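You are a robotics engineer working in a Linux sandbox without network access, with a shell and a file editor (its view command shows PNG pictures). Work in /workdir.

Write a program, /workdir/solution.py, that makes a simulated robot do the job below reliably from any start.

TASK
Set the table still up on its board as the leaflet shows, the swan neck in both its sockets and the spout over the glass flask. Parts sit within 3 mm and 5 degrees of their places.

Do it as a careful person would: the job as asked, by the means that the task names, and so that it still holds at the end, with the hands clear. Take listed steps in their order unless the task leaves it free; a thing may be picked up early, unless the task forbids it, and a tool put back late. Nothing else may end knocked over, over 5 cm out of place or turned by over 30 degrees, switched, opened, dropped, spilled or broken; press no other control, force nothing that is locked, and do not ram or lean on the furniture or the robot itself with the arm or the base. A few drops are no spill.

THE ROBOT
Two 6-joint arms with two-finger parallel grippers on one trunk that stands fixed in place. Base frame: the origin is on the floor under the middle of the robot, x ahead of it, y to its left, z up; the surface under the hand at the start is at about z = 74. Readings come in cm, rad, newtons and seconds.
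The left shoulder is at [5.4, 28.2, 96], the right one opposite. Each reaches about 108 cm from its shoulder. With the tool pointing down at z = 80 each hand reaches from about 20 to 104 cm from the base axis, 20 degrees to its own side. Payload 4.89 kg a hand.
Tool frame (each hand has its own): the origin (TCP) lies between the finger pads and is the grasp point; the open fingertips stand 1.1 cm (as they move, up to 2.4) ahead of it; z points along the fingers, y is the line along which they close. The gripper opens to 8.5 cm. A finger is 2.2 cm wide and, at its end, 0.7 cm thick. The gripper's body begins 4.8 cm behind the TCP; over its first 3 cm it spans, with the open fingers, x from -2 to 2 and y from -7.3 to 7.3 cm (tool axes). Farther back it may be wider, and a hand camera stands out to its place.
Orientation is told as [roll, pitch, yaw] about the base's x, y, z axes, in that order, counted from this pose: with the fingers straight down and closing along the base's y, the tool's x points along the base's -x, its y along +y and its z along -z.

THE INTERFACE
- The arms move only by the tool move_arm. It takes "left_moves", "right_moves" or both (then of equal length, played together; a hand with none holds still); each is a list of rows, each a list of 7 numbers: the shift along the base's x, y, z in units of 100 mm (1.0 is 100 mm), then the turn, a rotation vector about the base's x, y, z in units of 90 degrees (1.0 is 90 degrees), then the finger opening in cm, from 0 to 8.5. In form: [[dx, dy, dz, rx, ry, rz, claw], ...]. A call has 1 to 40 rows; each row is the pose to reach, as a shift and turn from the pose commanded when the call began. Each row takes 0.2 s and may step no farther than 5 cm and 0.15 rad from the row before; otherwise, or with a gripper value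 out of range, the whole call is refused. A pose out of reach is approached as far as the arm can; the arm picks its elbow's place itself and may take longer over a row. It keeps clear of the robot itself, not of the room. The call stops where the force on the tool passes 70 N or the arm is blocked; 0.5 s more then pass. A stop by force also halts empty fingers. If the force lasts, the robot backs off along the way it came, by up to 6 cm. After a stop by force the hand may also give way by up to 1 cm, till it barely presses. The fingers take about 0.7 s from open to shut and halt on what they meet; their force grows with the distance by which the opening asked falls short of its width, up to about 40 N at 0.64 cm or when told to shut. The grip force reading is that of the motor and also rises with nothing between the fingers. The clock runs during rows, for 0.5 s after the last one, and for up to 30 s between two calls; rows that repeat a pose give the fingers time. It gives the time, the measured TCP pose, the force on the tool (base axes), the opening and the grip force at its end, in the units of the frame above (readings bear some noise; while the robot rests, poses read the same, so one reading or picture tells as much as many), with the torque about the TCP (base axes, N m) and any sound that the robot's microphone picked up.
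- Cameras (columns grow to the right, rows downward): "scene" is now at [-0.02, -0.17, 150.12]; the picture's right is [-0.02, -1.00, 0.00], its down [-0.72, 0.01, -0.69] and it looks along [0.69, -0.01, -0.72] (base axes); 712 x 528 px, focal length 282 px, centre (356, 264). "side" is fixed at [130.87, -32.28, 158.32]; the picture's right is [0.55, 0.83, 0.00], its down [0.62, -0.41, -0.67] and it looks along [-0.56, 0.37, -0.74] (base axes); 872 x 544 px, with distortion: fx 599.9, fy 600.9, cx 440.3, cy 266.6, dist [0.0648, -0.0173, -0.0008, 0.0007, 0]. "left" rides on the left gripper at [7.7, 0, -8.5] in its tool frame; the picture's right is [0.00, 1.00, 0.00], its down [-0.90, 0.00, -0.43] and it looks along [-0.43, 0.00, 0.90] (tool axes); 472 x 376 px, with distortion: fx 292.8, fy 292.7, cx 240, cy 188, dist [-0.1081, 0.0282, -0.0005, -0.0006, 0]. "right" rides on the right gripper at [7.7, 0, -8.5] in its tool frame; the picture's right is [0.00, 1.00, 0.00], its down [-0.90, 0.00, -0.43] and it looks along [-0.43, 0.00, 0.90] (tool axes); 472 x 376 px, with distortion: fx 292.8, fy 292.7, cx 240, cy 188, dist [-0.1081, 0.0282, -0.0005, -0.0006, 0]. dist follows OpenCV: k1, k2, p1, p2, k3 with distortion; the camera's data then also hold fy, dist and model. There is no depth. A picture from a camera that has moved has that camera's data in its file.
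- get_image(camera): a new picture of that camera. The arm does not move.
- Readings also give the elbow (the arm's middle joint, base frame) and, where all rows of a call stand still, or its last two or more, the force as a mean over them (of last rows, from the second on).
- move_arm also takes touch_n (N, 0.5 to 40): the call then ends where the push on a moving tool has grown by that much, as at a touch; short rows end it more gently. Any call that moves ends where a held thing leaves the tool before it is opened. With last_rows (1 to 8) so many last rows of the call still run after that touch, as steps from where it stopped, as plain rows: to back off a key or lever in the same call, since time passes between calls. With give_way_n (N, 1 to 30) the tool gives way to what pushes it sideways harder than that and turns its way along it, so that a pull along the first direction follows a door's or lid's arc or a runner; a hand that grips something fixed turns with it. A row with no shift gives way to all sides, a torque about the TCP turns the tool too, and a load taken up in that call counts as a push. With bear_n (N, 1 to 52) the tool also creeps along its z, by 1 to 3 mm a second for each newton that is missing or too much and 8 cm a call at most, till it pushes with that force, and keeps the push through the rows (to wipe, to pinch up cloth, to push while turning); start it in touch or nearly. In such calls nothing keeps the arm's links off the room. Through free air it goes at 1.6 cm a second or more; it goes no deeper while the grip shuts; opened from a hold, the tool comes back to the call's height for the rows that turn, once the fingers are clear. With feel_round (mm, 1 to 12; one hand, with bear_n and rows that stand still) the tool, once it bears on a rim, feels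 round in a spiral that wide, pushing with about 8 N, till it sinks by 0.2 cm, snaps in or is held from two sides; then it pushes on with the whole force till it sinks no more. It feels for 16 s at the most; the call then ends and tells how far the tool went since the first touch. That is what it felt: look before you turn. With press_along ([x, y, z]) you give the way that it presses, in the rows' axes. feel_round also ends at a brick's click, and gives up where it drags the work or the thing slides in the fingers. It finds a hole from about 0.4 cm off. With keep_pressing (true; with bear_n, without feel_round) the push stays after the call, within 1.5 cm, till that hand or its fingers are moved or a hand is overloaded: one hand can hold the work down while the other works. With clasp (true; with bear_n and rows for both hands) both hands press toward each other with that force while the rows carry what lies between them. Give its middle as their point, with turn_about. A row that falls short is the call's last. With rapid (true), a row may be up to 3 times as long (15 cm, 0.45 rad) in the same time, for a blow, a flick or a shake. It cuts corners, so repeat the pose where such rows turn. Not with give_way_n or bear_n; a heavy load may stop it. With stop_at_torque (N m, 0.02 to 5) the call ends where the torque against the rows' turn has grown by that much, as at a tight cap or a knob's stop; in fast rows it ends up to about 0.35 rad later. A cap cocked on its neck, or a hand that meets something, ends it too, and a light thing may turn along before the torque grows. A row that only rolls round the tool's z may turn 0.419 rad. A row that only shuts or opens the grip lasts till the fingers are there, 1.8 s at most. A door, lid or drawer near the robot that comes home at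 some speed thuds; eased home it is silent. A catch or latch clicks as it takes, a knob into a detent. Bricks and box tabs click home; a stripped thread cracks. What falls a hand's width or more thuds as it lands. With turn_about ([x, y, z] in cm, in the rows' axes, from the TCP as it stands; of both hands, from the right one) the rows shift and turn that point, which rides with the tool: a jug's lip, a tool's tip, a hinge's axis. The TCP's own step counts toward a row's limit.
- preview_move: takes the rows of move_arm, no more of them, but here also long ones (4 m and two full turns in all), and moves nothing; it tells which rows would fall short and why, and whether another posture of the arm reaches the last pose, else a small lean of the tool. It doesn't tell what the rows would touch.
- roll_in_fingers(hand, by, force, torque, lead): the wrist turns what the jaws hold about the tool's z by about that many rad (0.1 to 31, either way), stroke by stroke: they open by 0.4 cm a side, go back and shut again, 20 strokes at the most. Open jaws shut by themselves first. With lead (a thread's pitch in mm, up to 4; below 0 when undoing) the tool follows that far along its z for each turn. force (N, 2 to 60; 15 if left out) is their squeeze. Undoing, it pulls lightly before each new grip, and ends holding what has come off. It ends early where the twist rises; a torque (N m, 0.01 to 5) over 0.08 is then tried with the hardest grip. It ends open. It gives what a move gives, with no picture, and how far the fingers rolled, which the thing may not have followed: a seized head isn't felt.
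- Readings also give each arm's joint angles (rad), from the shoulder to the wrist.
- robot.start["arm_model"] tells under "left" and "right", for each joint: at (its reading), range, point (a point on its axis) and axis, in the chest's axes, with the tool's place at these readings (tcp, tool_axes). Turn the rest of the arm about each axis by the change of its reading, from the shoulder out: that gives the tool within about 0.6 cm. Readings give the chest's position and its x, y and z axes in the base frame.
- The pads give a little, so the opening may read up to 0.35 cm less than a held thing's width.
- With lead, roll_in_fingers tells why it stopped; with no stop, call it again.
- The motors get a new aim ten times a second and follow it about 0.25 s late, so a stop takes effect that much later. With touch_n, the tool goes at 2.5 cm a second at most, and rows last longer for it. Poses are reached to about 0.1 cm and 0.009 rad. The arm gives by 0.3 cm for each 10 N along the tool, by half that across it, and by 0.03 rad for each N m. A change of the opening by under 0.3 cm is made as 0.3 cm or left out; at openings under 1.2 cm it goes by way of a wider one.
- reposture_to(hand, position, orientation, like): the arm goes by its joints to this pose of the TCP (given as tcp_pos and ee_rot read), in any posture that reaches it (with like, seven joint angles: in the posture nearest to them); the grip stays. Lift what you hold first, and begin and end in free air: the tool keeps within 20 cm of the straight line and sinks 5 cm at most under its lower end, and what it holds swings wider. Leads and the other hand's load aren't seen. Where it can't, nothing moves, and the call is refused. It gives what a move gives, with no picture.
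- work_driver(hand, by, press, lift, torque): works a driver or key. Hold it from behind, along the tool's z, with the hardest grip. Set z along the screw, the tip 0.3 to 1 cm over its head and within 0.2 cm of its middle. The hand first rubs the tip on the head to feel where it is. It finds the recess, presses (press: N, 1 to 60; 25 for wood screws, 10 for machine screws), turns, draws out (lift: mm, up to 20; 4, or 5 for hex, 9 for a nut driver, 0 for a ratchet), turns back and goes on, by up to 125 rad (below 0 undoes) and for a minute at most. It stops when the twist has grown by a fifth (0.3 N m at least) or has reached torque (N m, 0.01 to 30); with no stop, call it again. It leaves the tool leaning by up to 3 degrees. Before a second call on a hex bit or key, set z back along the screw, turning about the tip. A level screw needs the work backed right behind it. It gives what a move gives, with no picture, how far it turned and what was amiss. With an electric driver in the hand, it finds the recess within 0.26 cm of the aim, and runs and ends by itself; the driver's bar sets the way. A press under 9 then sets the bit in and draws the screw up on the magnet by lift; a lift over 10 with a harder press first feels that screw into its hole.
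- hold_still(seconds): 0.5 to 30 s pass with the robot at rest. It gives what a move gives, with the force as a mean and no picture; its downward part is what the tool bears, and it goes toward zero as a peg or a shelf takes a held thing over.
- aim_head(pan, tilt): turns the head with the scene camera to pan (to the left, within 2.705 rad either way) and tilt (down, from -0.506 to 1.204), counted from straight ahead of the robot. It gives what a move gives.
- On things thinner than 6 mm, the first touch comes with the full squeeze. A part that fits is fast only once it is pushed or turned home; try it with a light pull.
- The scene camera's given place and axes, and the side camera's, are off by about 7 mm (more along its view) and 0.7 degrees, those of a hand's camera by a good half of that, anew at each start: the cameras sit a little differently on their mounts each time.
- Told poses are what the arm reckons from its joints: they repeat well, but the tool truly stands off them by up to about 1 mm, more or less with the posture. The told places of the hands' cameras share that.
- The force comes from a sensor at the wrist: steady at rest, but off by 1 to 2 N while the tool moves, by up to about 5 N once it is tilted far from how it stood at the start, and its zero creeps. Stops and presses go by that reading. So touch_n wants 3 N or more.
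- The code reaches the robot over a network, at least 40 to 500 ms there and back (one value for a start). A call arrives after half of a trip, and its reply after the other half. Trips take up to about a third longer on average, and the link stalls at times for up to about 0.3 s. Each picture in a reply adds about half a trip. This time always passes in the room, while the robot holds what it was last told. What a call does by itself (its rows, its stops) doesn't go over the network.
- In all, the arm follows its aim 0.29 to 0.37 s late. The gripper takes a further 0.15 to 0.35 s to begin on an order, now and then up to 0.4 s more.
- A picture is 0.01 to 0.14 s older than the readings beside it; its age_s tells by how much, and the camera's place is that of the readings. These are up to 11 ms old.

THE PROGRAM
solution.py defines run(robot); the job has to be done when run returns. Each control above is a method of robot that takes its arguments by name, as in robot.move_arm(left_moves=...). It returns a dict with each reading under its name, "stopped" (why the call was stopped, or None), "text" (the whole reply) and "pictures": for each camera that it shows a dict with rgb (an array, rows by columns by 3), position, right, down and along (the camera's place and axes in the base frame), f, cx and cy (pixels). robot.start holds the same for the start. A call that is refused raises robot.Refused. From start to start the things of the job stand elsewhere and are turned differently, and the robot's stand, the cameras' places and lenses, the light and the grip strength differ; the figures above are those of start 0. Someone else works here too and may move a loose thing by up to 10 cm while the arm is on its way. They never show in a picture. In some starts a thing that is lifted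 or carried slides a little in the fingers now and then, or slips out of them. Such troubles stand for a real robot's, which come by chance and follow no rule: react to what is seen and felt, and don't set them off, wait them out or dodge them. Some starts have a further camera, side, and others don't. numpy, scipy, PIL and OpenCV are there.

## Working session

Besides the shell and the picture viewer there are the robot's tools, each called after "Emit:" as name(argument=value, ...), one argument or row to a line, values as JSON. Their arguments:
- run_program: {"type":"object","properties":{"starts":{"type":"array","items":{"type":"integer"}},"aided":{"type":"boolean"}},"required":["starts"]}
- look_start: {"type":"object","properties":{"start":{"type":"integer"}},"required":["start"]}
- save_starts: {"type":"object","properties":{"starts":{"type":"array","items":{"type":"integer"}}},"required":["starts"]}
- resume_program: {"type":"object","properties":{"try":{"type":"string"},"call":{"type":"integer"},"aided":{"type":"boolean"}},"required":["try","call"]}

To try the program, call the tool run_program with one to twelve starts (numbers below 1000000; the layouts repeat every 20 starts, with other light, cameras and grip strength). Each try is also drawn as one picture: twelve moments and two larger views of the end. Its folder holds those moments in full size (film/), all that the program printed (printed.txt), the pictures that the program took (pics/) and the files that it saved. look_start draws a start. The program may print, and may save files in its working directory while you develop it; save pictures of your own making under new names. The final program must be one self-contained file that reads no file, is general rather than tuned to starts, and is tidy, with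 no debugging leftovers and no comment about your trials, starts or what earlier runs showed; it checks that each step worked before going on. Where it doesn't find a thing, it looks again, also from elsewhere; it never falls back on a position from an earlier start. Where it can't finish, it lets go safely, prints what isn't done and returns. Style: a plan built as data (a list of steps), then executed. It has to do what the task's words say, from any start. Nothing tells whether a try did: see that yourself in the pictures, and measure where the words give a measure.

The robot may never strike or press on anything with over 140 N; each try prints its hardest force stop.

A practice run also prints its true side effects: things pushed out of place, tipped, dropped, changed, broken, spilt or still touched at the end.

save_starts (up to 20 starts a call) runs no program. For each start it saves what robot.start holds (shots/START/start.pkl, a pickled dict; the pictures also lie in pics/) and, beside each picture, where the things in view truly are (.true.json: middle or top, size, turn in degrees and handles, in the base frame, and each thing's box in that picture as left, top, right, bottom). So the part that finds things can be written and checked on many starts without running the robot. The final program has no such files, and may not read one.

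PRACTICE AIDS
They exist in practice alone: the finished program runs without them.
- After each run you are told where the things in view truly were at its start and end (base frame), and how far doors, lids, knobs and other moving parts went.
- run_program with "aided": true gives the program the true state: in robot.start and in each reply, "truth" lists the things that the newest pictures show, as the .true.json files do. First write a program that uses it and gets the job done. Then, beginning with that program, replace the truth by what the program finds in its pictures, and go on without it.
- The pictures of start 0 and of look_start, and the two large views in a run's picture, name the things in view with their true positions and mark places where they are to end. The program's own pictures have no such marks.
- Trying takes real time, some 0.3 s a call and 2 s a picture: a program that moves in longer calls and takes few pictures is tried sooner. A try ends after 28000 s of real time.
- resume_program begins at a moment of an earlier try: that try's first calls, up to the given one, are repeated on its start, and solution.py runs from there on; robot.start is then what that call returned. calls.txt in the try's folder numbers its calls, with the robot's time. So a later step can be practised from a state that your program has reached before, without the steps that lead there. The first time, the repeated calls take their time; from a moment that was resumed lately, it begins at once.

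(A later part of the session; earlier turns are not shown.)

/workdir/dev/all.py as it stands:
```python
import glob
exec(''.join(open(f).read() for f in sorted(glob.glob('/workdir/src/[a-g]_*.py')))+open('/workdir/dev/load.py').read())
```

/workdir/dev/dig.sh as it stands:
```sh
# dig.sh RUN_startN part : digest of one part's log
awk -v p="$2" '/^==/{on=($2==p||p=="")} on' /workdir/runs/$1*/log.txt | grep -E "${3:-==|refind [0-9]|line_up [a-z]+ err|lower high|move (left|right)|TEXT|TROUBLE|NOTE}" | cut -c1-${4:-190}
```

```bash
cd /workdir && sh dev/dig.sh 022_start28 neck "." 250 | grep -vE "park|sweep|look_round/travel" | head -70
```

```text
== neck
303   move r 13 approach/travel t 667.8 [66.54, -27.22, 100.15] F [0.5, 0.6, 0.4] M [-0.09, 0.08, 0.02] w 6.76 0.1  
304   look 95 approach TRUE [66.6, -27.6, 80.2] y-77 t0 z75.4
   refind 0 neck err [0.05, -0.02, 0.0] -0.5 [0.8, 0.8, 0.78, 1.0, 174.0]
305   move r 11 approach/travel t 671.1 [66.57, -27.22, 89.68] F [0.1, 0.1, 0.3] M [-0.01, 0.02, 0.04] w 6.76 0.0  
306   look 96 approach TRUE [66.6, -27.6, 80.2] y-77 t0 z75.4
   refind 0 neck err [0.04, -0.03, 0.0] -0.6 [0.83, 0.84, 0.71, 0.97, 220.0]
   move right cost 0.2 tilt -0 w 1.0 True
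307   move r 1 take t 673.0 [66.56, -27.22, 89.67] F [0.0, 0.1, 0.5] M [-0.02, 0.0, 0.03] w 3.15 0.1  
308   move r 16 take t 676.9 [66.55, -27.21, 83.61] F [0.1, 0.4, 0.5] M [-0.07, 0.02, 0.02] w 3.15 0.1  
309   look 97 take TRUE [66.6, -27.6, 80.2] y-77 t0 z75.4
   refind 0 neck err [0.05, -0.02, 0.0] -0.7 [0.62, 0.64, 0.68, 0.97, 229.0]
310   move r 1 take t 678.7 [66.54, -27.21, 83.6] F [0.0, 0.4, 0.6] M [-0.05, -0.03, 0.03] w 1.07 25.8  
311   hold r 0 take t 679.8 [66.54, -27.21, 83.6] F [0.0, 0.6, 0.5] M [-0.08, -0.02, 0.04] w 1.07 25.9  
312   look 98 take TRUE [66.7, -27.6, 80.2] y-77 t1 z75.4
313   move r 7 take t 682.2 [66.51, -27.21, 85.61] F [0.2, 0.3, -0.8] M [-0.06, 0.03, 0.0] w 1.07 26.6  TRUE [66.6, -27.6, 82.2] y-78 t1 z77.4 inhand [-0.4, 0.0, 3.4]
314   move r 40 seat/hover/travel/travel t 684.9 [66.51, -27.25, 93.76] F [0.4, 0.0, 0.0] M [-0.01, 0.06, 0.02] w 0.0 21.6 stopped in row 6 (right hand): the held thing left the tool; the commanded pose is now the measured one TRUE [61.3, -26.2, 77.1
   TROUBLE it slipped out of the fingers
315   move r 1 unload/let_go t 686.4 [66.51, -27.25, 93.81] F [0.4, 0.1, -0.3] M [-0.02, 0.07, 0.02] w 2.21 0.0  
316   hold r 0 unload/let_go t 687.5 [66.51, -27.25, 93.81] F [0.2, 0.1, 0.0] M [-0.03, 0.04, 0.02] w 2.21 0.2  
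317   move r 9 unload/let_go t 690.0 [66.51, -27.23, 99.89] F [0.2, 0.4, -0.5] M [-0.09, 0.02, 0.0] w 2.21 0.1  
319   move r 1 search/look_round t 696.5 [60.84, -29.01, 101.55] F [0.8, 0.0, -0.1] M [-0.02, 0.1, 0.01] w 8.53 0.1  
320   hold r 0 search/look_round t 697.6 [60.84, -29.01, 101.55] F [0.5, 0.1, 0.2] M [-0.03, 0.06, 0.01] w 8.53 0.1  
321   look 99 search/look_round TRUE [62.8, -25.8, 75.6] y-92 t116 z71.6
323   move r 1 search/look_round t 703.0 [67.06, -33.61, 101.54] F [-0.1, 0.1, 0.1] M [-0.04, -0.02, 0.0] w 8.53 0.0  
324   hold r 0 search/look_round t 704.0 [67.06, -33.61, 101.54] F [-0.3, 0.0, 0.3] M [-0.02, -0.06, 0.02] w 8.53 0.1  
325   look 100 search/look_round TRUE [62.8, -25.8, 75.6] y-92 t116 z71.6
327   move r 1 search/look_round t 712.0 [64.34, -22.13, 101.54] F [0.3, -0.8, 0.5] M [0.1, 0.03, 0.01] w 8.53 0.1  
328   hold r 0 search/look_round t 713.1 [64.34, -22.13, 101.54] F [0.0, -0.5, 0.2] M [0.06, 0.0, 0.01] w 8.53 0.1  
329   look 101 search/look_round TRUE [62.8, -25.8, 75.6] y-92 t116 z71.6
   NOTE search neck err [4.28, 3.05, 3.64] -146.7 lean 96 False
== neck
   TROUBLE no grip brings the neck to its place
331   move r 1 search/look_round t 727.2 [61.4, -24.52, 101.5] F [0.7, 0.4, -0.1] M [-0.06, 0.11, 0.04] w 8.53 0.1  
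332   hold r 0 search/look_round t 728.2 [61.4, -24.52, 101.5] F [1.0, 0.6, 0.0] M [-0.09, 0.16, 0.03] w 8.53 0.0  
333   look 102 search/look_round TRUE [62.8, -25.8, 75.6] y-92 t116 z71.6
335   move r 1 search/look_round t 733.6 [67.87, -28.72, 101.46] F [-0.3, 0.5, 0.6] M [-0.1, -0.04, 0.03] w 8.53 0.0  
336   hold r 0 search/look_round t 734.7 [67.87, -28.72, 101.46] F [-0.2, 0.6, 0.3] M [-0.1, -0.03, 0.03] w 8.53 0.1  
337   look 103 search/look_round TRUE [62.8, -25.8, 75.6] y-92 t116 z71.6
339   move r 1 search/look_round t 742.7 [64.32, -17.48, 101.56] F [0.5, -0.3, 0.1] M [0.06, 0.04, 0.01] w 8.53 0.0  
340   hold r 0 search/look_round t 743.8 [64.32, -17.48, 101.56] F [0.3, -0.4, 0.4] M [0.05, 0.01, 0.01] w 8.53 0.2  
341   look 104 search/look_round TRUE [62.8, -25.8, 75.6] y-92 t116 z71.6
   NOTE search neck err [4.96, -0.37, 4.42] -1.8 lean 102 False
== neck
344   move l 40 approach/travel t 766.7 [63.37, -32.52, 93.73] F [0.1, -0.7, 0.1] M [0.09, 0.03, 0.05] w 8.53 0.0  
345   move l 9 approach/travel t 769.2 [63.37, -32.5, 80.99] F [-0.2, -0.7, 0.0] M [0.09, 0.0, 0.04] w 8.53 0.1  
346   look 105 approach TRUE [62.8, -25.8, 75.6] y-92 t116 z71.6
   refind 0 neck err [4.94, -0.32, 4.43] -2.0 [0.52, 0.37, 0.92, 0.67, 258.0]
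   move left cost 15.1 tilt -27 w 1.0 False
347   move l 1 take t 771.2 [63.37, -32.5, 81.02] F [-0.3, -0.8, 0.0] M [0.1, -0.03, 0.06] w 3.15 0.2  
348   move l 11 take t 774.1 [63.39, -32.41, 77.29] F [0.1, -0.4, 0.3] M [0.04, 0.04, 0.04] w 3.15 0.0  
349   look 106 take TRUE [62.8, -25.8, 75.6] y-92 t116 z71.6
   refind 0 neck err [4.94, -0.33, 4.43] -2.1 [0.51, 0.41, 0.89, 0.6, 174.0]
350   move l 1 take t 775.8 [63.38, -32.42, 77.29] F [-0.4, -0.4, 0.0] M [0.02, -0.01, 0.05] w 1.07 25.8  
351   hold l 0 take t 776.8 [63.38, -32.42, 77.29] F [-0.5, -0.6, 0.3] M [0.03, 0.0, 0.05] w 1.07 26.0  
352   look 107 take TRUE [62.4, -25.9, 75.6] y-88 t116 z71.7
353   move l 7 take t 779.1 [63.44, -32.44, 79.27] F [0.0, -0.7, -1.5] M [0.03, -0.05, 0.03] w 1.07 25.6  TRUE [62.4, -25.9, 77.6] y-88 t116 z73.7 inhand [-2.3, -6.3, 1.3]
354   move l 40 put_down/travel t 788.2 [51.56, 10.23, 94.16] F [0.7, -0.2, -0.9] M [0.03, 0.02, 0.04] w 1.07 25.6  TRUE [45.3, 8.4, 92.4] y8 t110 z89.1 inhand [-2.2, -6.3, 1.3]
355   move l 9 put_down/travel t 790.7 [51.62, 10.28, 79.7] F [0.5, 0.1, -1.1] M [0.02, 0.03, 0.03] w 1.07 26.0  TRUE [45.4, 8.4, 77.9] y8 t110 z74.6 inhand [-2.2, -6.2, 1.3]
356   move l 28 put_down/lower t 796.1 [51.65, 10.21, 77.13] F [0.3, 0.0, 0.4] M [-0.02, 0.0, 0.02] w 1.07 24.9 stopped in row 24 (left hand): touch's line, as far along as the tool got TRUE [45.4, 8.3, 75.4] y8 t110 z72.1 inhand [-2.2, -6.3, 1.2]
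357   hold l 0 put_down/lower t 797.2 [51.65, 10.21, 77.13] F [0.2, -0.4, 0.3] M [0.0, 0.03, 0.02] w 1.07 26.1  TRUE [45.4, 8.3, 75.4] y8 t110 z72.1 inhand [-2.2, -6.3, 1.2]
   lower high -0.06 xy [0.03, -0.03] turn [-0.005, 0.003, -0.002]
358   move l 1 put_down/let_go t 798.5 [51.6, 10.21, 77.14] F [0.5, 0.2, 0.0] M [-0.05, 0.05, 0.02] w 2.21 0.1  
359   hold l 0 put_down/let_go t 799.6 [51.6, 10.21, 77.14] F [0.3, 0.3, -0.2] M [-0.07, 0.02, 0.01] w 2.21 0.0  
360   move l 7 put_down/let_go t 801.8 [51.59, 10.26, 80.74] F [0.6, 0.0, -0.5] M [0.01, 0.08, 0.02] w 2.21 0.0  
362   move l 1 search/look_round t 808.9 [40.07, 17.2, 101.58] F [0.3, 0.0, -0.2] M [0.01, 0.04, -0.01] w 8.53 0.0  
363   hold l 0 search/look_round t 809.9 [40.07, 17.2, 101.58] F [0.5, 0.0, -0.3] M [-0.01, 0.06, 0.0] w 8.53 0.0  
364   look 108 search/look_round TRUE [45.3, 8.6, 74.8] y6 t97 z73.1
366   move l 1 search/look_round t 815.3 [40.66, 9.44, 101.53] F [0.2, 0.4, 0.1] M [-0.05, 0.03, 0.01] w 8.53 0.1  
367   hold l 0 search/look_round t 816.4 [40.66, 9.44, 101.53] F [0.1, 0.3, 0.0] M [-0.04, 0.02, 0.0] w 8.53 0.1  
```

```bash
cd /workdir && sh dev/dig.sh 022_start25 cooler "==|NOTE|TROUBLE|refind|line_up|lower high|cost|look |lower" 220 | head -70
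```

```text
== cooler
218   look 73 approach TRUE [55.2, -20.9, 78.5] y-112 t0 z74.0
   refind 0 cooler err [0.09, 0.04, -0.0] 0.4 [0.62, 0.61, 0.79, 0.98, 384.0]
220   look 74 approach TRUE [55.2, -20.9, 78.5] y-112 t0 z74.0
   refind 0 cooler err [0.1, 0.1, -0.0] 0.6 [0.67, 0.69, 0.84, 0.94, 476.0]
   move right cost 0.3 tilt 8 w 5.7 True
223   look 75 take TRUE [55.2, -20.9, 78.5] y-112 t0 z74.0
   refind 0 cooler err [0.09, 0.09, 0.0] 0.7 [0.55, 0.47, 0.75, 0.93, 469.0]
226   look 76 take TRUE [55.1, -20.9, 78.5] y-112 t0 z74.0
233   look 77 seat/hover/travel TRUE [63.5, 7.2, 78.5] y24 t0 z74.0
   TROUBLE dropped
240   look 78 search/look_round TRUE [63.5, 7.2, 78.5] y24 t0 z74.0
244   look 79 search/look_round TRUE [63.5, 7.2, 78.5] y24 t0 z74.0
248   look 80 search/look_round TRUE [63.5, 7.2, 78.5] y24 t0 z74.0
   NOTE search cooler err [0.05, 0.07, 0.0] -51.2 lean 0 False
== cooler
250   look 81 approach TRUE [63.5, 7.2, 78.5] y24 t0 z74.0
   refind 0 cooler err [0.02, 0.08, -0.0] -50.6 [0.6, 0.66, 0.7, 0.93, 387.0]
252   look 82 approach TRUE [63.5, 7.2, 78.5] y24 t0 z74.0
   refind 0 cooler err [-0.02, 0.11, -0.0] -50.6 [0.69, 0.77, 0.8, 0.95, 483.0]
   move right cost 0.5 tilt 8 w 5.7 True
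255   look 83 take TRUE [63.5, 7.2, 78.5] y24 t0 z74.0
   refind 0 cooler err [-0.02, 0.1, 0.01] -50.6 [0.58, 0.63, 0.78, 0.95, 467.0]
258   look 84 take TRUE [63.5, 7.2, 78.5] y24 t0 z74.0
261   look 85 seat/hover/line_up TRUE [86.2, -14.6, 88.9] y-120 t0 z84.4 inhand [0.7, -1.8, 1.6]
   NOTE slid [0.12, -0.01, -0.0] [0.4, -0.0, 2.4]
   line_up cooler err [0.1, 0.01, 0.02] -52.7 board err [0.14, -0.01, 0.05] 0.5
263   move r 28 seat/lower t 547.8 [87.24, -13.16, 87.99] F [-1.4, -0.8, -3.3] M [0.11, -0.26, 0.02] w 5.72 38.0 stopped in row 25 (right hand): touch's line, as far along as the tool got TRUE [86.3, -14.7, 86.3] y-118 t
264   hold r 0 seat/lower t 548.8 [87.24, -13.16, 88.01] F [-1.4, -0.5, -3.1] M [0.07, -0.22, 0.02] w 5.72 37.9  TRUE [86.3, -14.7, 86.3] y-118 t0 z81.8 inhand [0.6, -1.8, 1.6]
   lower high -0.02 xy [-0.02, -0.01] turn [0.002, -0.001, 0.001]
265   look 86 seat TRUE [86.3, -14.7, 86.3] y-118 t0 z81.8 inhand [0.6, -1.8, 1.6]
269   look 87 seat/inspect TRUE [86.3, -14.7, 86.3] y-118 t0 z81.8
273   look 88 search/look_round TRUE [86.3, -14.7, 86.3] y-118 t0 z81.8
277   look 89 search/look_round TRUE [86.3, -14.7, 86.3] y-118 t0 z81.8
281   look 90 search/look_round TRUE [86.3, -14.7, 86.3] y-118 t0 z81.8
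   NOTE search cooler err [0.07, -0.05, -0.07] -53.1 lean 1 True
```

```bash
cd /workdir && python dev/ov.py 022_start25 78n 79n 80n 81 && cp dev/a.png dev/b.png && python dev/ov.py 022_start28 98 99n 100n 101n
```

```text
(no output)
```

View /workdir/dev/b.png

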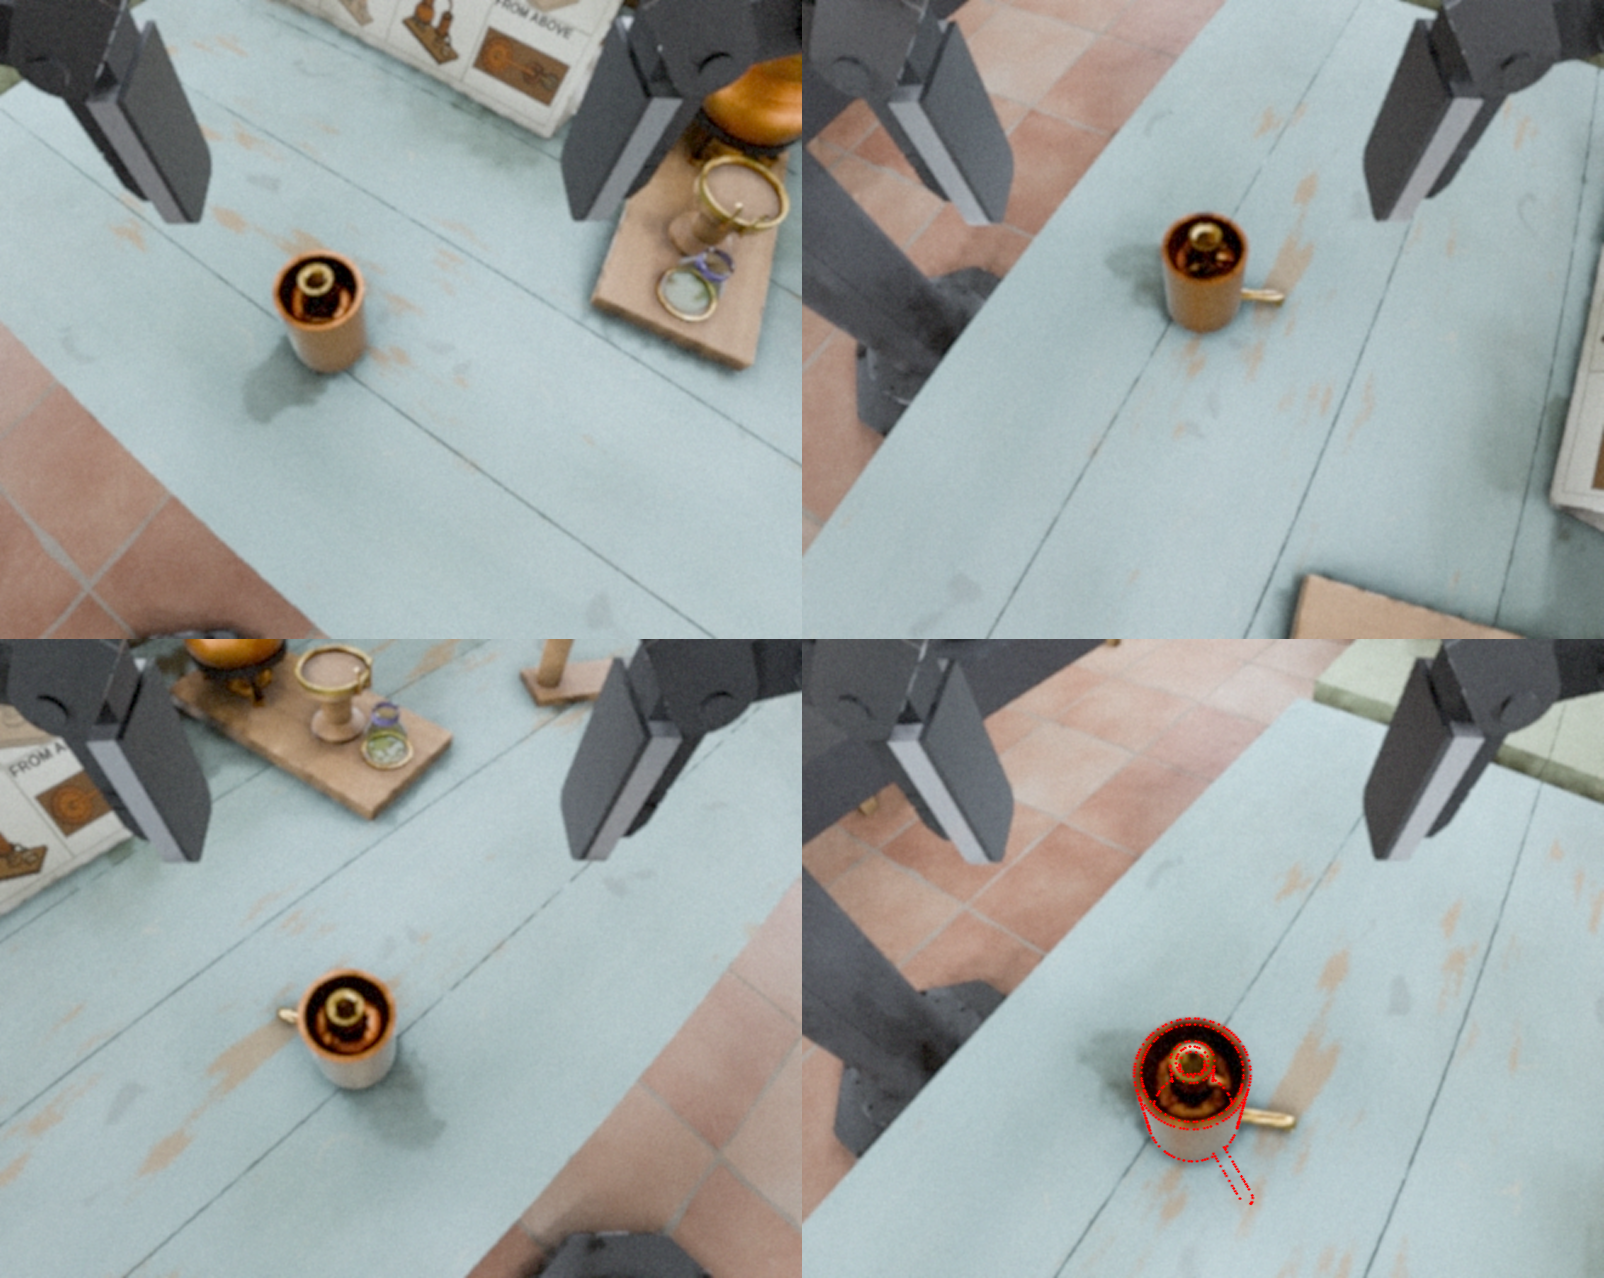

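```bash
cd /workdir && sh dev/dig.sh 022_start28 neck "." 230 | grep -vE "park|sweep|look_round" | sed -n '52,90p'; echo; sh dev/dig.sh 022_start25 neck "." 230 | grep -vE "park|sweep|look_round|refind|approach" | sed -n '12,75p'
```

```text
   refind 0 neck err [-0.48, 4.84, 2.35] 0.0 [0.44, 0.4, 0.75, 0.68, 221.0]
   move right cost 10.4 tilt 39 w 1.0 False
377   move r 1 take t 850.2 [51.86, 9.75, 80.75] F [2.3, -0.1, 1.7] M [-0.11, 0.21, 0.19] w 3.15 0.1  
378   move r 11 take t 853.2 [51.86, 9.72, 76.71] F [2.1, 0.2, 1.9] M [-0.13, 0.18, 0.19] w 3.15 0.0  
379   look 112 take TRUE [45.3, 8.6, 74.8] y6 t97 z73.1
   refind 0 neck err [-0.54, 4.85, 2.38] 0.0 [0.48, 0.48, 0.78, 0.6, 184.0]
380   move r 1 take t 855.2 [51.86, 9.72, 76.71] F [1.9, 0.0, 2.1] M [-0.12, 0.2, 0.15] w 1.11 25.9  
381   hold r 0 take t 856.3 [51.86, 9.72, 76.71] F [1.9, 0.2, 2.0] M [-0.14, 0.19, 0.14] w 1.11 25.9  
382   look 113 take TRUE [45.5, 8.5, 74.8] y7 t96 z73.2
383   move r 7 take t 858.6 [51.84, 9.76, 78.76] F [2.0, -0.3, 0.5] M [-0.02, 0.12, 0.16] w 1.11 25.9  TRUE [45.6, 8.4, 76.8] y8 t96 z75.2 inhand [2.0, 6.2, 1.3]
384   move r 40 put_down/travel t 868.0 [66.46, -24.87, 103.59] F [-0.4, -0.4, -0.2] M [0.02, -0.1, -0.02] w 1.11 25.9  TRUE [61.3, -20.5, 104.1] y-60 t16 z98.8 inhand [2.0, 6.3, 1.3]
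385   move r 21 put_down/travel t 873.0 [70.18, -33.51, 82.09] F [0.7, -1.1, 0.7] M [0.06, -0.14, -0.16] w 1.11 25.9  TRUE [66.7, -27.8, 83.3] y-77 t5 z78.0 inhand [2.0, 6.3, 1.3]
386   move r 28 put_down/lower t 878.4 [70.28, -33.45, 79.48] F [1.1, -0.7, 2.0] M [0.14, -0.16, -0.13] w 1.07 26.4 stopped in row 25 (right hand): touch's line, as far along as the tool got TRUE [66.7, -27.8, 80.9] y-77 t5 z75.4 
387   hold r 0 put_down/lower t 879.5 [70.28, -33.44, 79.51] F [0.8, -0.6, 2.4] M [0.16, -0.14, -0.1] w 1.07 25.7  TRUE [66.7, -27.8, 80.9] y-76 t5 z75.5 inhand [2.3, 6.3, 1.3]
   lower high -0.05 xy [0.08, 0.04] turn [-0.0, 0.003, -0.0]
388   move r 1 put_down/let_go t 880.8 [70.28, -33.44, 79.51] F [0.9, -0.6, 1.7] M [0.08, -0.14, -0.11] w 2.21 0.1  
389   hold r 0 put_down/let_go t 881.9 [70.28, -33.44, 79.51] F [0.6, -0.7, 1.6] M [0.1, -0.15, -0.12] w 2.21 0.1  
390   move r 12 put_down/let_go t 885.0 [70.07, -33.4, 89.76] F [0.9, -0.9, 0.4] M [0.06, 0.04, -0.16] w 2.21 0.0  
   TROUBLE the neck is nowhere to be seen
   TROUBLE the neck is nowhere to be seen
   TROUBLE the neck is nowhere to be seen
   TROUBLE the neck is nowhere to be seen
bur-0.01 tri-0.02 boi0.00 sie-0.05 col-0.05 dom-0.01 fla-0.07 coo-0.00 nec-0.06 nec-0.05
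FINAL burner [-0.03, 0.14, -0.0] 0 0
FINAL trivet [0.06, 0.03, -0.0] -2.5444437451708134e-14 0
FINAL boiler [0.07, 0.13, 0.0] 0 0
FINAL sieve [0.06, 0.03, -0.0] 0 0
FINAL column [0.07, 0.13, 0.0] 0 0
FINAL dome [0.07, 0.13, 0.0] 0 0
FINAL flask [-0.04, -0.05, -0.0] 0 0
FINAL cooler [0.13, 0.08, -0.0] 0.0 0
FINAL neck [-4.51, -18.88, -14.2] -83.0 7

295   hold r 0 seat/hover/travel t 609.9 [60.64, -1.08, 82.51] F [-1.7, -0.1, -4.1] M [0.1, -0.55, -0.02] w 4.12 0.0  TRUE [63.5, 0.7, 74.8] y101 t97 z73.1 inhand [2.2, -1.6, 7.9]
296   move r 10 seat/hover/travel t 612.5 [60.66, -1.1, 94.98] F [-1.9, 0.0, -3.6] M [0.09, -0.51, -0.07] w 4.12 0.1  TRUE [63.5, 0.7, 74.8] y101 t97 z73.1 inhand [5.9, -8.7, 17.5]
297   hold r 0 seat/hover/travel t 615.1 [60.66, -1.1, 94.96] F [-2.0, 0.1, -3.6] M [0.07, -0.52, -0.07] w 4.12 0.1  TRUE [63.5, 0.7, 74.8] y101 t97 z73.1 inhand [5.9, -8.7, 17.5]
298   look 95 seat/hover/travel TRUE [63.5, 0.7, 74.8] y101 t97 z73.1
   TROUBLE dropped
299   move r 1 unload/let_go t 616.5 [60.66, -1.1, 94.96] F [-2.1, 0.2, -3.5] M [0.06, -0.53, -0.09] w 2.12 0.1  
300   hold r 0 unload/let_go t 617.5 [60.66, -1.1, 94.96] F [-1.7, -0.2, -3.7] M [0.1, -0.49, -0.04] w 2.12 0.1  
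301   move r 9 unload/let_go t 620.0 [60.62, -1.11, 101.02] F [-1.8, 0.5, -3.9] M [0.03, -0.54, -0.12] w 2.12 0.1  
   NOTE search neck err [-4.57, -0.82, 1.76] -0.4 lean 93 False
== neck
   move left cost 7.8 tilt -33 w 1.0 False
318   move l 1 take t 667.5 [61.85, 7.06, 80.52] F [-0.8, 0.2, 1.9] M [0.0, -0.28, 0.0] w 3.2 0.0  
319   move l 11 take t 670.4 [61.86, 7.09, 76.84] F [-0.3, 0.2, 2.2] M [0.02, -0.25, -0.01] w 3.2 0.0  
320   look 100 take TRUE [63.5, 0.7, 74.8] y101 t97 z73.1
321   move l 1 take t 672.1 [61.86, 7.09, 76.86] F [-0.3, -0.1, 2.5] M [0.03, -0.22, -0.05] w 1.08 38.8  
322   hold l 0 take t 673.2 [61.86, 7.09, 76.86] F [-0.5, 0.0, 2.6] M [0.03, -0.24, -0.06] w 1.08 38.8  
323   look 101 take TRUE [63.8, 0.9, 74.8] y104 t96 z73.2
324   move l 7 take t 675.4 [61.8, 7.05, 78.8] F [-0.4, -0.1, 0.6] M [0.07, -0.16, -0.04] w 1.08 38.7  TRUE [63.8, 1.0, 76.7] y104 t96 z75.1 inhand [-1.9, -6.3, 1.5]
325   move l 15 put_down/travel t 678.4 [64.51, 5.58, 80.05] F [-0.8, 1.5, 2.5] M [-0.27, -0.3, 0.05] w 0.0 30.7 stopped in row 13 (left hand): the held thing left the tool; the commanded pose is now the measured one TRUE [61.2, 0
   TROUBLE it slipped out of the fingers
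326   move l 1 unload/let_go t 679.7 [64.51, 5.59, 80.07] F [-0.3, 1.2, 1.9] M [-0.2, -0.22, 0.07] w 2.2 0.1  
327   hold l 0 unload/let_go t 680.7 [64.51, 5.59, 80.07] F [-0.6, 0.7, 1.9] M [-0.15, -0.25, 0.02] w 2.2 0.0  
328   move l 7 unload/let_go t 682.8 [64.49, 5.6, 83.96] F [0.0, 0.2, 1.9] M [-0.09, -0.17, 0.01] w 2.2 0.2  
   NOTE search neck err [-4.15, 2.48, 2.01] 0.2 lean 94 False
== neck
   move right cost 8.5 tilt -54 w 1.0 True
345   move r 1 take t 728.5 [64.61, 5.75, 80.73] F [-1.5, 0.2, 2.9] M [-0.21, -0.43, 0.06] w 3.25 0.0  
346   move r 12 take t 731.5 [64.61, 5.72, 76.35] F [-1.9, -0.7, 1.9] M [-0.07, -0.38, -0.03] w 3.25 0.1  
347   look 106 take TRUE [61.2, 0.1, 74.8] y59 t97 z73.1
348   move r 1 take t 733.1 [64.61, 5.73, 76.4] F [-1.7, -0.3, 3.5] M [-0.1, -0.39, -0.01] w 1.12 38.9  
349   hold r 0 take t 734.1 [64.61, 5.73, 76.4] F [-1.5, -0.1, 3.7] M [-0.11, -0.38, 0.01] w 1.12 38.7  
350   look 107 take TRUE [61.9, 0.0, 74.8] y64 t96 z73.1
351   move r 7 take t 736.4 [64.64, 5.72, 78.38] F [-1.6, -0.6, 2.7] M [-0.14, -0.52, -0.06] w 1.12 38.5  TRUE [61.9, 0.0, 76.8] y63 t97 z75.1 inhand [-1.7, -6.3, 0.5]
352   move r 40 seat/hover/travel t 738.7 [64.63, 5.74, 87.61] F [-2.3, -0.5, 2.2] M [-0.12, -0.42, -0.07] w 0.0 28.5 stopped in row 7 (right hand): the held thing left the tool; the commanded pose is now the measured one TRUE [60
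   TROUBLE it slipped out of the fingers
353   move r 1 unload/let_go t 740.1 [64.63, 5.74, 87.63] F [-2.2, 0.1, 2.4] M [-0.19, -0.42, -0.01] w 2.2 0.0  
354   hold r 0 unload/let_go t 741.2 [64.63, 5.74, 87.62] F [-1.9, -0.2, 2.5] M [-0.17, -0.41, -0.02] w 2.2 0.0  
355   move r 7 unload/let_go t 743.3 [64.66, 5.74, 92.02] F [-0.8, -0.7, 2.0] M [-0.1, -0.28, -0.02] w 2.2 0.0  
   NOTE search neck err [-4.27, 1.88, 1.72] 0.6 lean 93 False
== neck
   move right cost 9.8 tilt -53 w 1.0 True
370   move r 1 take t 780.8 [62.81, 8.06, 80.58] F [-1.5, -0.3, 3.4] M [-0.16, -0.49, 0.02] w 3.25 0.0  
371   move r 12 take t 783.8 [62.82, 8.05, 76.3] F [-1.1, -0.2, 2.9] M [-0.15, -0.43, 0.05] w 3.25 0.0  
372   look 112 take TRUE [60.1, 2.1, 74.8] y66 t97 z73.1
373   move r 1 take t 785.6 [62.85, 8.09, 76.4] F [-2.5, -0.2, 7.4] M [-0.11, -0.56, -0.05] w 1.12 38.8  
374   hold r 0 take t 786.7 [62.85, 8.09, 76.4] F [-2.5, 0.3, 7.6] M [-0.14, -0.57, 0.0] w 1.12 38.8  
375   look 113 take TRUE [60.9, 2.1, 74.8] y72 t97 z73.1
376   move r 7 take t 788.9 [62.84, 8.1, 78.34] F [-1.5, -0.2, 2.3] M [-0.11, -0.46, 0.03] w 1.12 38.6  TRUE [60.8, 2.1, 76.5] y71 t99 z74.8 inhand [-1.8, -6.3, 0.7]
377   move r 40 seat/hover/travel t 798.0 [80.66, -8.55, 99.4] F [-0.2, -0.6, -2.2] M [0.09, 0.0, 0.0] w 1.08 38.2  TRUE [87.1, -9.4, 99.0] y157 t32 z94.0 inhand [-1.7, -6.2, 0.8]
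378   move r 16 seat/hover/travel t 801.8 [87.48, -14.95, 97.17] F [-2.0, 0.3, -1.2] M [-0.07, -0.17, -0.1] w 1.08 38.9  TRUE [93.3, -12.1, 97.6] y-171 t7 z92.3 inhand [-1.7, -6.2, 0.8]
379   look 114 seat/hover/line_up TRUE [93.3, -12.1, 97.6] y-171 t7 z92.3 inhand [-1.7, -6.2, 0.8]
   line_up neck err [0.32, 0.01, 0.05] 0.7 dome err [0.05, -0.01, 0.05]  cooler err [0.04, 0.07, -0.07] -53.1
380   move r 1 seat/hover t 803.2 [87.48, -14.95, 97.17] F [-2.1, 0.1, -0.8] M [-0.09, -0.19, -0.11] w 1.08 38.5  TRUE [93.3, -12.1, 97.6] y-171 t7 z92.3 inhand [-1.7, -6.2, 0.8]
381   move r 30 seat/lower t 809.0 [87.47, -14.85, 94.52] F [-1.7, 1.0, 0.4] M [0.04, -0.22, -0.13] w 1.08 38.9 stopped in row 26 (right hand): touch's line, as far along as the tool got TRUE [93.3, -12.0, 95.0] y-171 t7 z89.7 inh
382   hold r 0 seat/lower t 810.1 [87.47, -14.85, 94.53] F [-1.6, 0.8, -0.1] M [0.0, -0.23, -0.14] w 1.08 38.9  TRUE [93.3, -12.0, 95.0] y-171 t7 z89.7 inhand [-1.8, -6.2, 0.8]
   lower high 0.04 xy [0.03, 0.01] turn [-0.0, -0.003, -0.002]
383   look 115 seat TRUE [93.3, -12.0, 95.0] y-171 t7 z89.7 inhand [-1.8, -6.2, 0.8]
384   move r 1 seat/let_go t 811.5 [87.46, -14.89, 94.52] F [-2.0, 0.1, -1.4] M [0.07, -0.19, -0.1] w 2.2 0.0  
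385   hold r 0 seat/let_go t 812.6 [87.46, -14.88, 94.52] F [-2.1, 0.2, -1.5] M [0.07, -0.22, -0.11] w 2.2 0.1  
386   move r 11 seat/let_go t 815.4 [87.42, -14.92, 103.98] F [-1.9, 0.1, -0.9] M [0.01, -0.21, -0.1] w 2.2 0.1  
387   look 116 seat/inspect TRUE [93.5, -12.0, 94.4] y-170 t0 z89.6
   NOTE review [('bur', 0.0, 0.0), ('tri', 0.55, 306.0), ('boi', 0.68, 478.0), ('sie', 0.0, 0.0), ('col', 0.52, 183.0), ('dom', 0.57, 275.0), ('fla', 0.46, 287.0), ('coo', 0.48, 812.0), ('nec', 0.46, 550.0)]
bur0.08 tri-0.00 boi-0.04 sie-0.04 col-0.01 dom0.00 fla-0.01 coo-0.02 nec0.04
FINAL burner [0.01, 0.05, -0.0] 0 0
```

```bash
cd /workdir && grep -h "NOTE review" runs/02[12]*/log.txt; sh dev/dig.sh 022_start21 neck "." 200 | grep -vE "park|sweep|look_round/|approach/|hold " | tail -24; python dev/ov.py 022_start21 -1 -2 -3 -4
```

```text
   NOTE review [('bur', 0.0, 0.0), ('tri', 0.64, 293.0), ('boi', 0.69, 474.0), ('sie', 0.0, 0.0), ('col', 0.61, 152.0), ('dom', 0.68, 340.0), ('fla', 0.63, 216.0), ('coo', 0.57, 794.0), ('nec', 0.6, 655.0)]
   NOTE review [('bur', 0.0, 0.0), ('tri', 0.54, 266.0), ('boi', 0.65, 457.0), ('sie', 0.0, 0.0), ('col', 0.58, 86.0), ('dom', 0.59, 407.0), ('fla', 0.64, 168.0), ('coo', 0.59, 661.0), ('nec', 0.31, 676.0)]
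   NOTE review [('bur', 0.0, 0.0), ('tri', 0.63, 295.0), ('boi', 0.72, 461.0), ('sie', 0.0, 0.0), ('col', 0.63, 158.0), ('dom', 0.71, 299.0), ('fla', 0.57, 247.0), ('coo', 0.68, 839.0), ('nec', 0.6, 636.0)]
   NOTE review [('bur', 0.0, 0.0), ('tri', 0.55, 306.0), ('boi', 0.68, 478.0), ('sie', 0.0, 0.0), ('col', 0.52, 183.0), ('dom', 0.57, 275.0), ('fla', 0.46, 287.0), ('coo', 0.48, 812.0), ('nec', 0.46, 550.0)]
347   move r 1 seat/hover t 839.2 [69.73, 17.04, 96.78] F [-0.8, 1.9, 1.0] M [-0.13, 0.16, -0.23] w 1.09 21.4  TRUE [72.0, 10.8, 97.5] y91 t4 z92.2 inhand [-2.0, -6.3, 1.2]
348   move r 30 seat/lower t 845.3 [69.73, 17.13, 94.08] F [-0.3, 1.7, 2.0] M [-0.16, 0.16, -0.23] w 1.12 20.5 stopped in row 27 (right hand): touch's line, as far along as the tool got TRUE [71.8, 10
   lower high -0.03 xy [-0.0, 0.09] turn [-0.005, 0.002, -0.0]
350   look 106 seat TRUE [71.8, 10.8, 94.6] y90 t2 z89.6 inhand [-1.7, -6.4, 1.2]
351   move r 1 seat/let_go t 848.5 [69.73, 17.15, 94.08] F [-0.8, 2.4, 1.8] M [-0.23, 0.13, -0.27] w 2.21 0.1  
353   move r 12 seat/let_go t 852.9 [69.73, 17.06, 104.02] F [-0.7, 1.8, 1.3] M [-0.17, 0.09, -0.24] w 2.21 0.0  
354   look 107 seat/inspect TRUE [72.3, 10.7, 94.6] y85 t14 z89.7
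356   move r 1 review/look_round t 860.0 [67.25, 8.41, 105.02] F [-0.2, 0.8, 0.4] M [-0.11, -0.03, 0.03] w 8.48 0.0  
358   look 108 review/look_round TRUE [72.3, 10.7, 94.6] y85 t14 z89.7
360   move r 1 review/look_round t 867.0 [74.8, 7.09, 105.1] F [-0.4, 0.4, 0.3] M [-0.04, -0.07, 0.02] w 8.48 0.0  
362   look 109 review/look_round TRUE [72.3, 10.7, 94.6] y85 t14 z89.7
364   move r 1 review/look_round t 876.6 [67.32, 16.21, 105.07] F [0.1, 0.3, 0.4] M [-0.03, 0.02, -0.01] w 8.48 0.0  
366   look 110 review/look_round TRUE [72.3, 10.7, 94.6] y85 t14 z89.7
   NOTE review [('bur', 0.0, 0.0), ('tri', 0.54, 266.0), ('boi', 0.65, 457.0), ('sie', 0.0, 0.0), ('col', 0.58, 86.0), ('dom', 0.59, 407.0), ('fla', 0.64, 168.0), ('coo', 0.59, 661.0), ('nec', 0.31, 6
bur-0.08 tri-0.09 boi-0.03 sie-0.08 col-0.31 dom-0.09 fla-0.05 coo-0.00 nec-0.03
FINAL burner [0.0, 0.14, -0.0] 0 0
FINAL trivet [-0.1, 0.14, -0.0] -1.0000000000000142 0
FINAL boiler [-0.1, 0.24, 0.0] 0 0
FINAL sieve [0.0, 0.24, -0.0] 0 0
FINAL column [-0.1, 0.24, 0.0] 0 0
FINAL dome [-0.1, 0.14, 0.0] 0 0
FINAL flask [0.0, -0.09, -0.0] 0 0
FINAL cooler [-0.02, 0.01, -0.0] -0.9999999999999887 0
FINAL neck [-0.11, -0.37, 0.1] -5.999999999999983 14
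```

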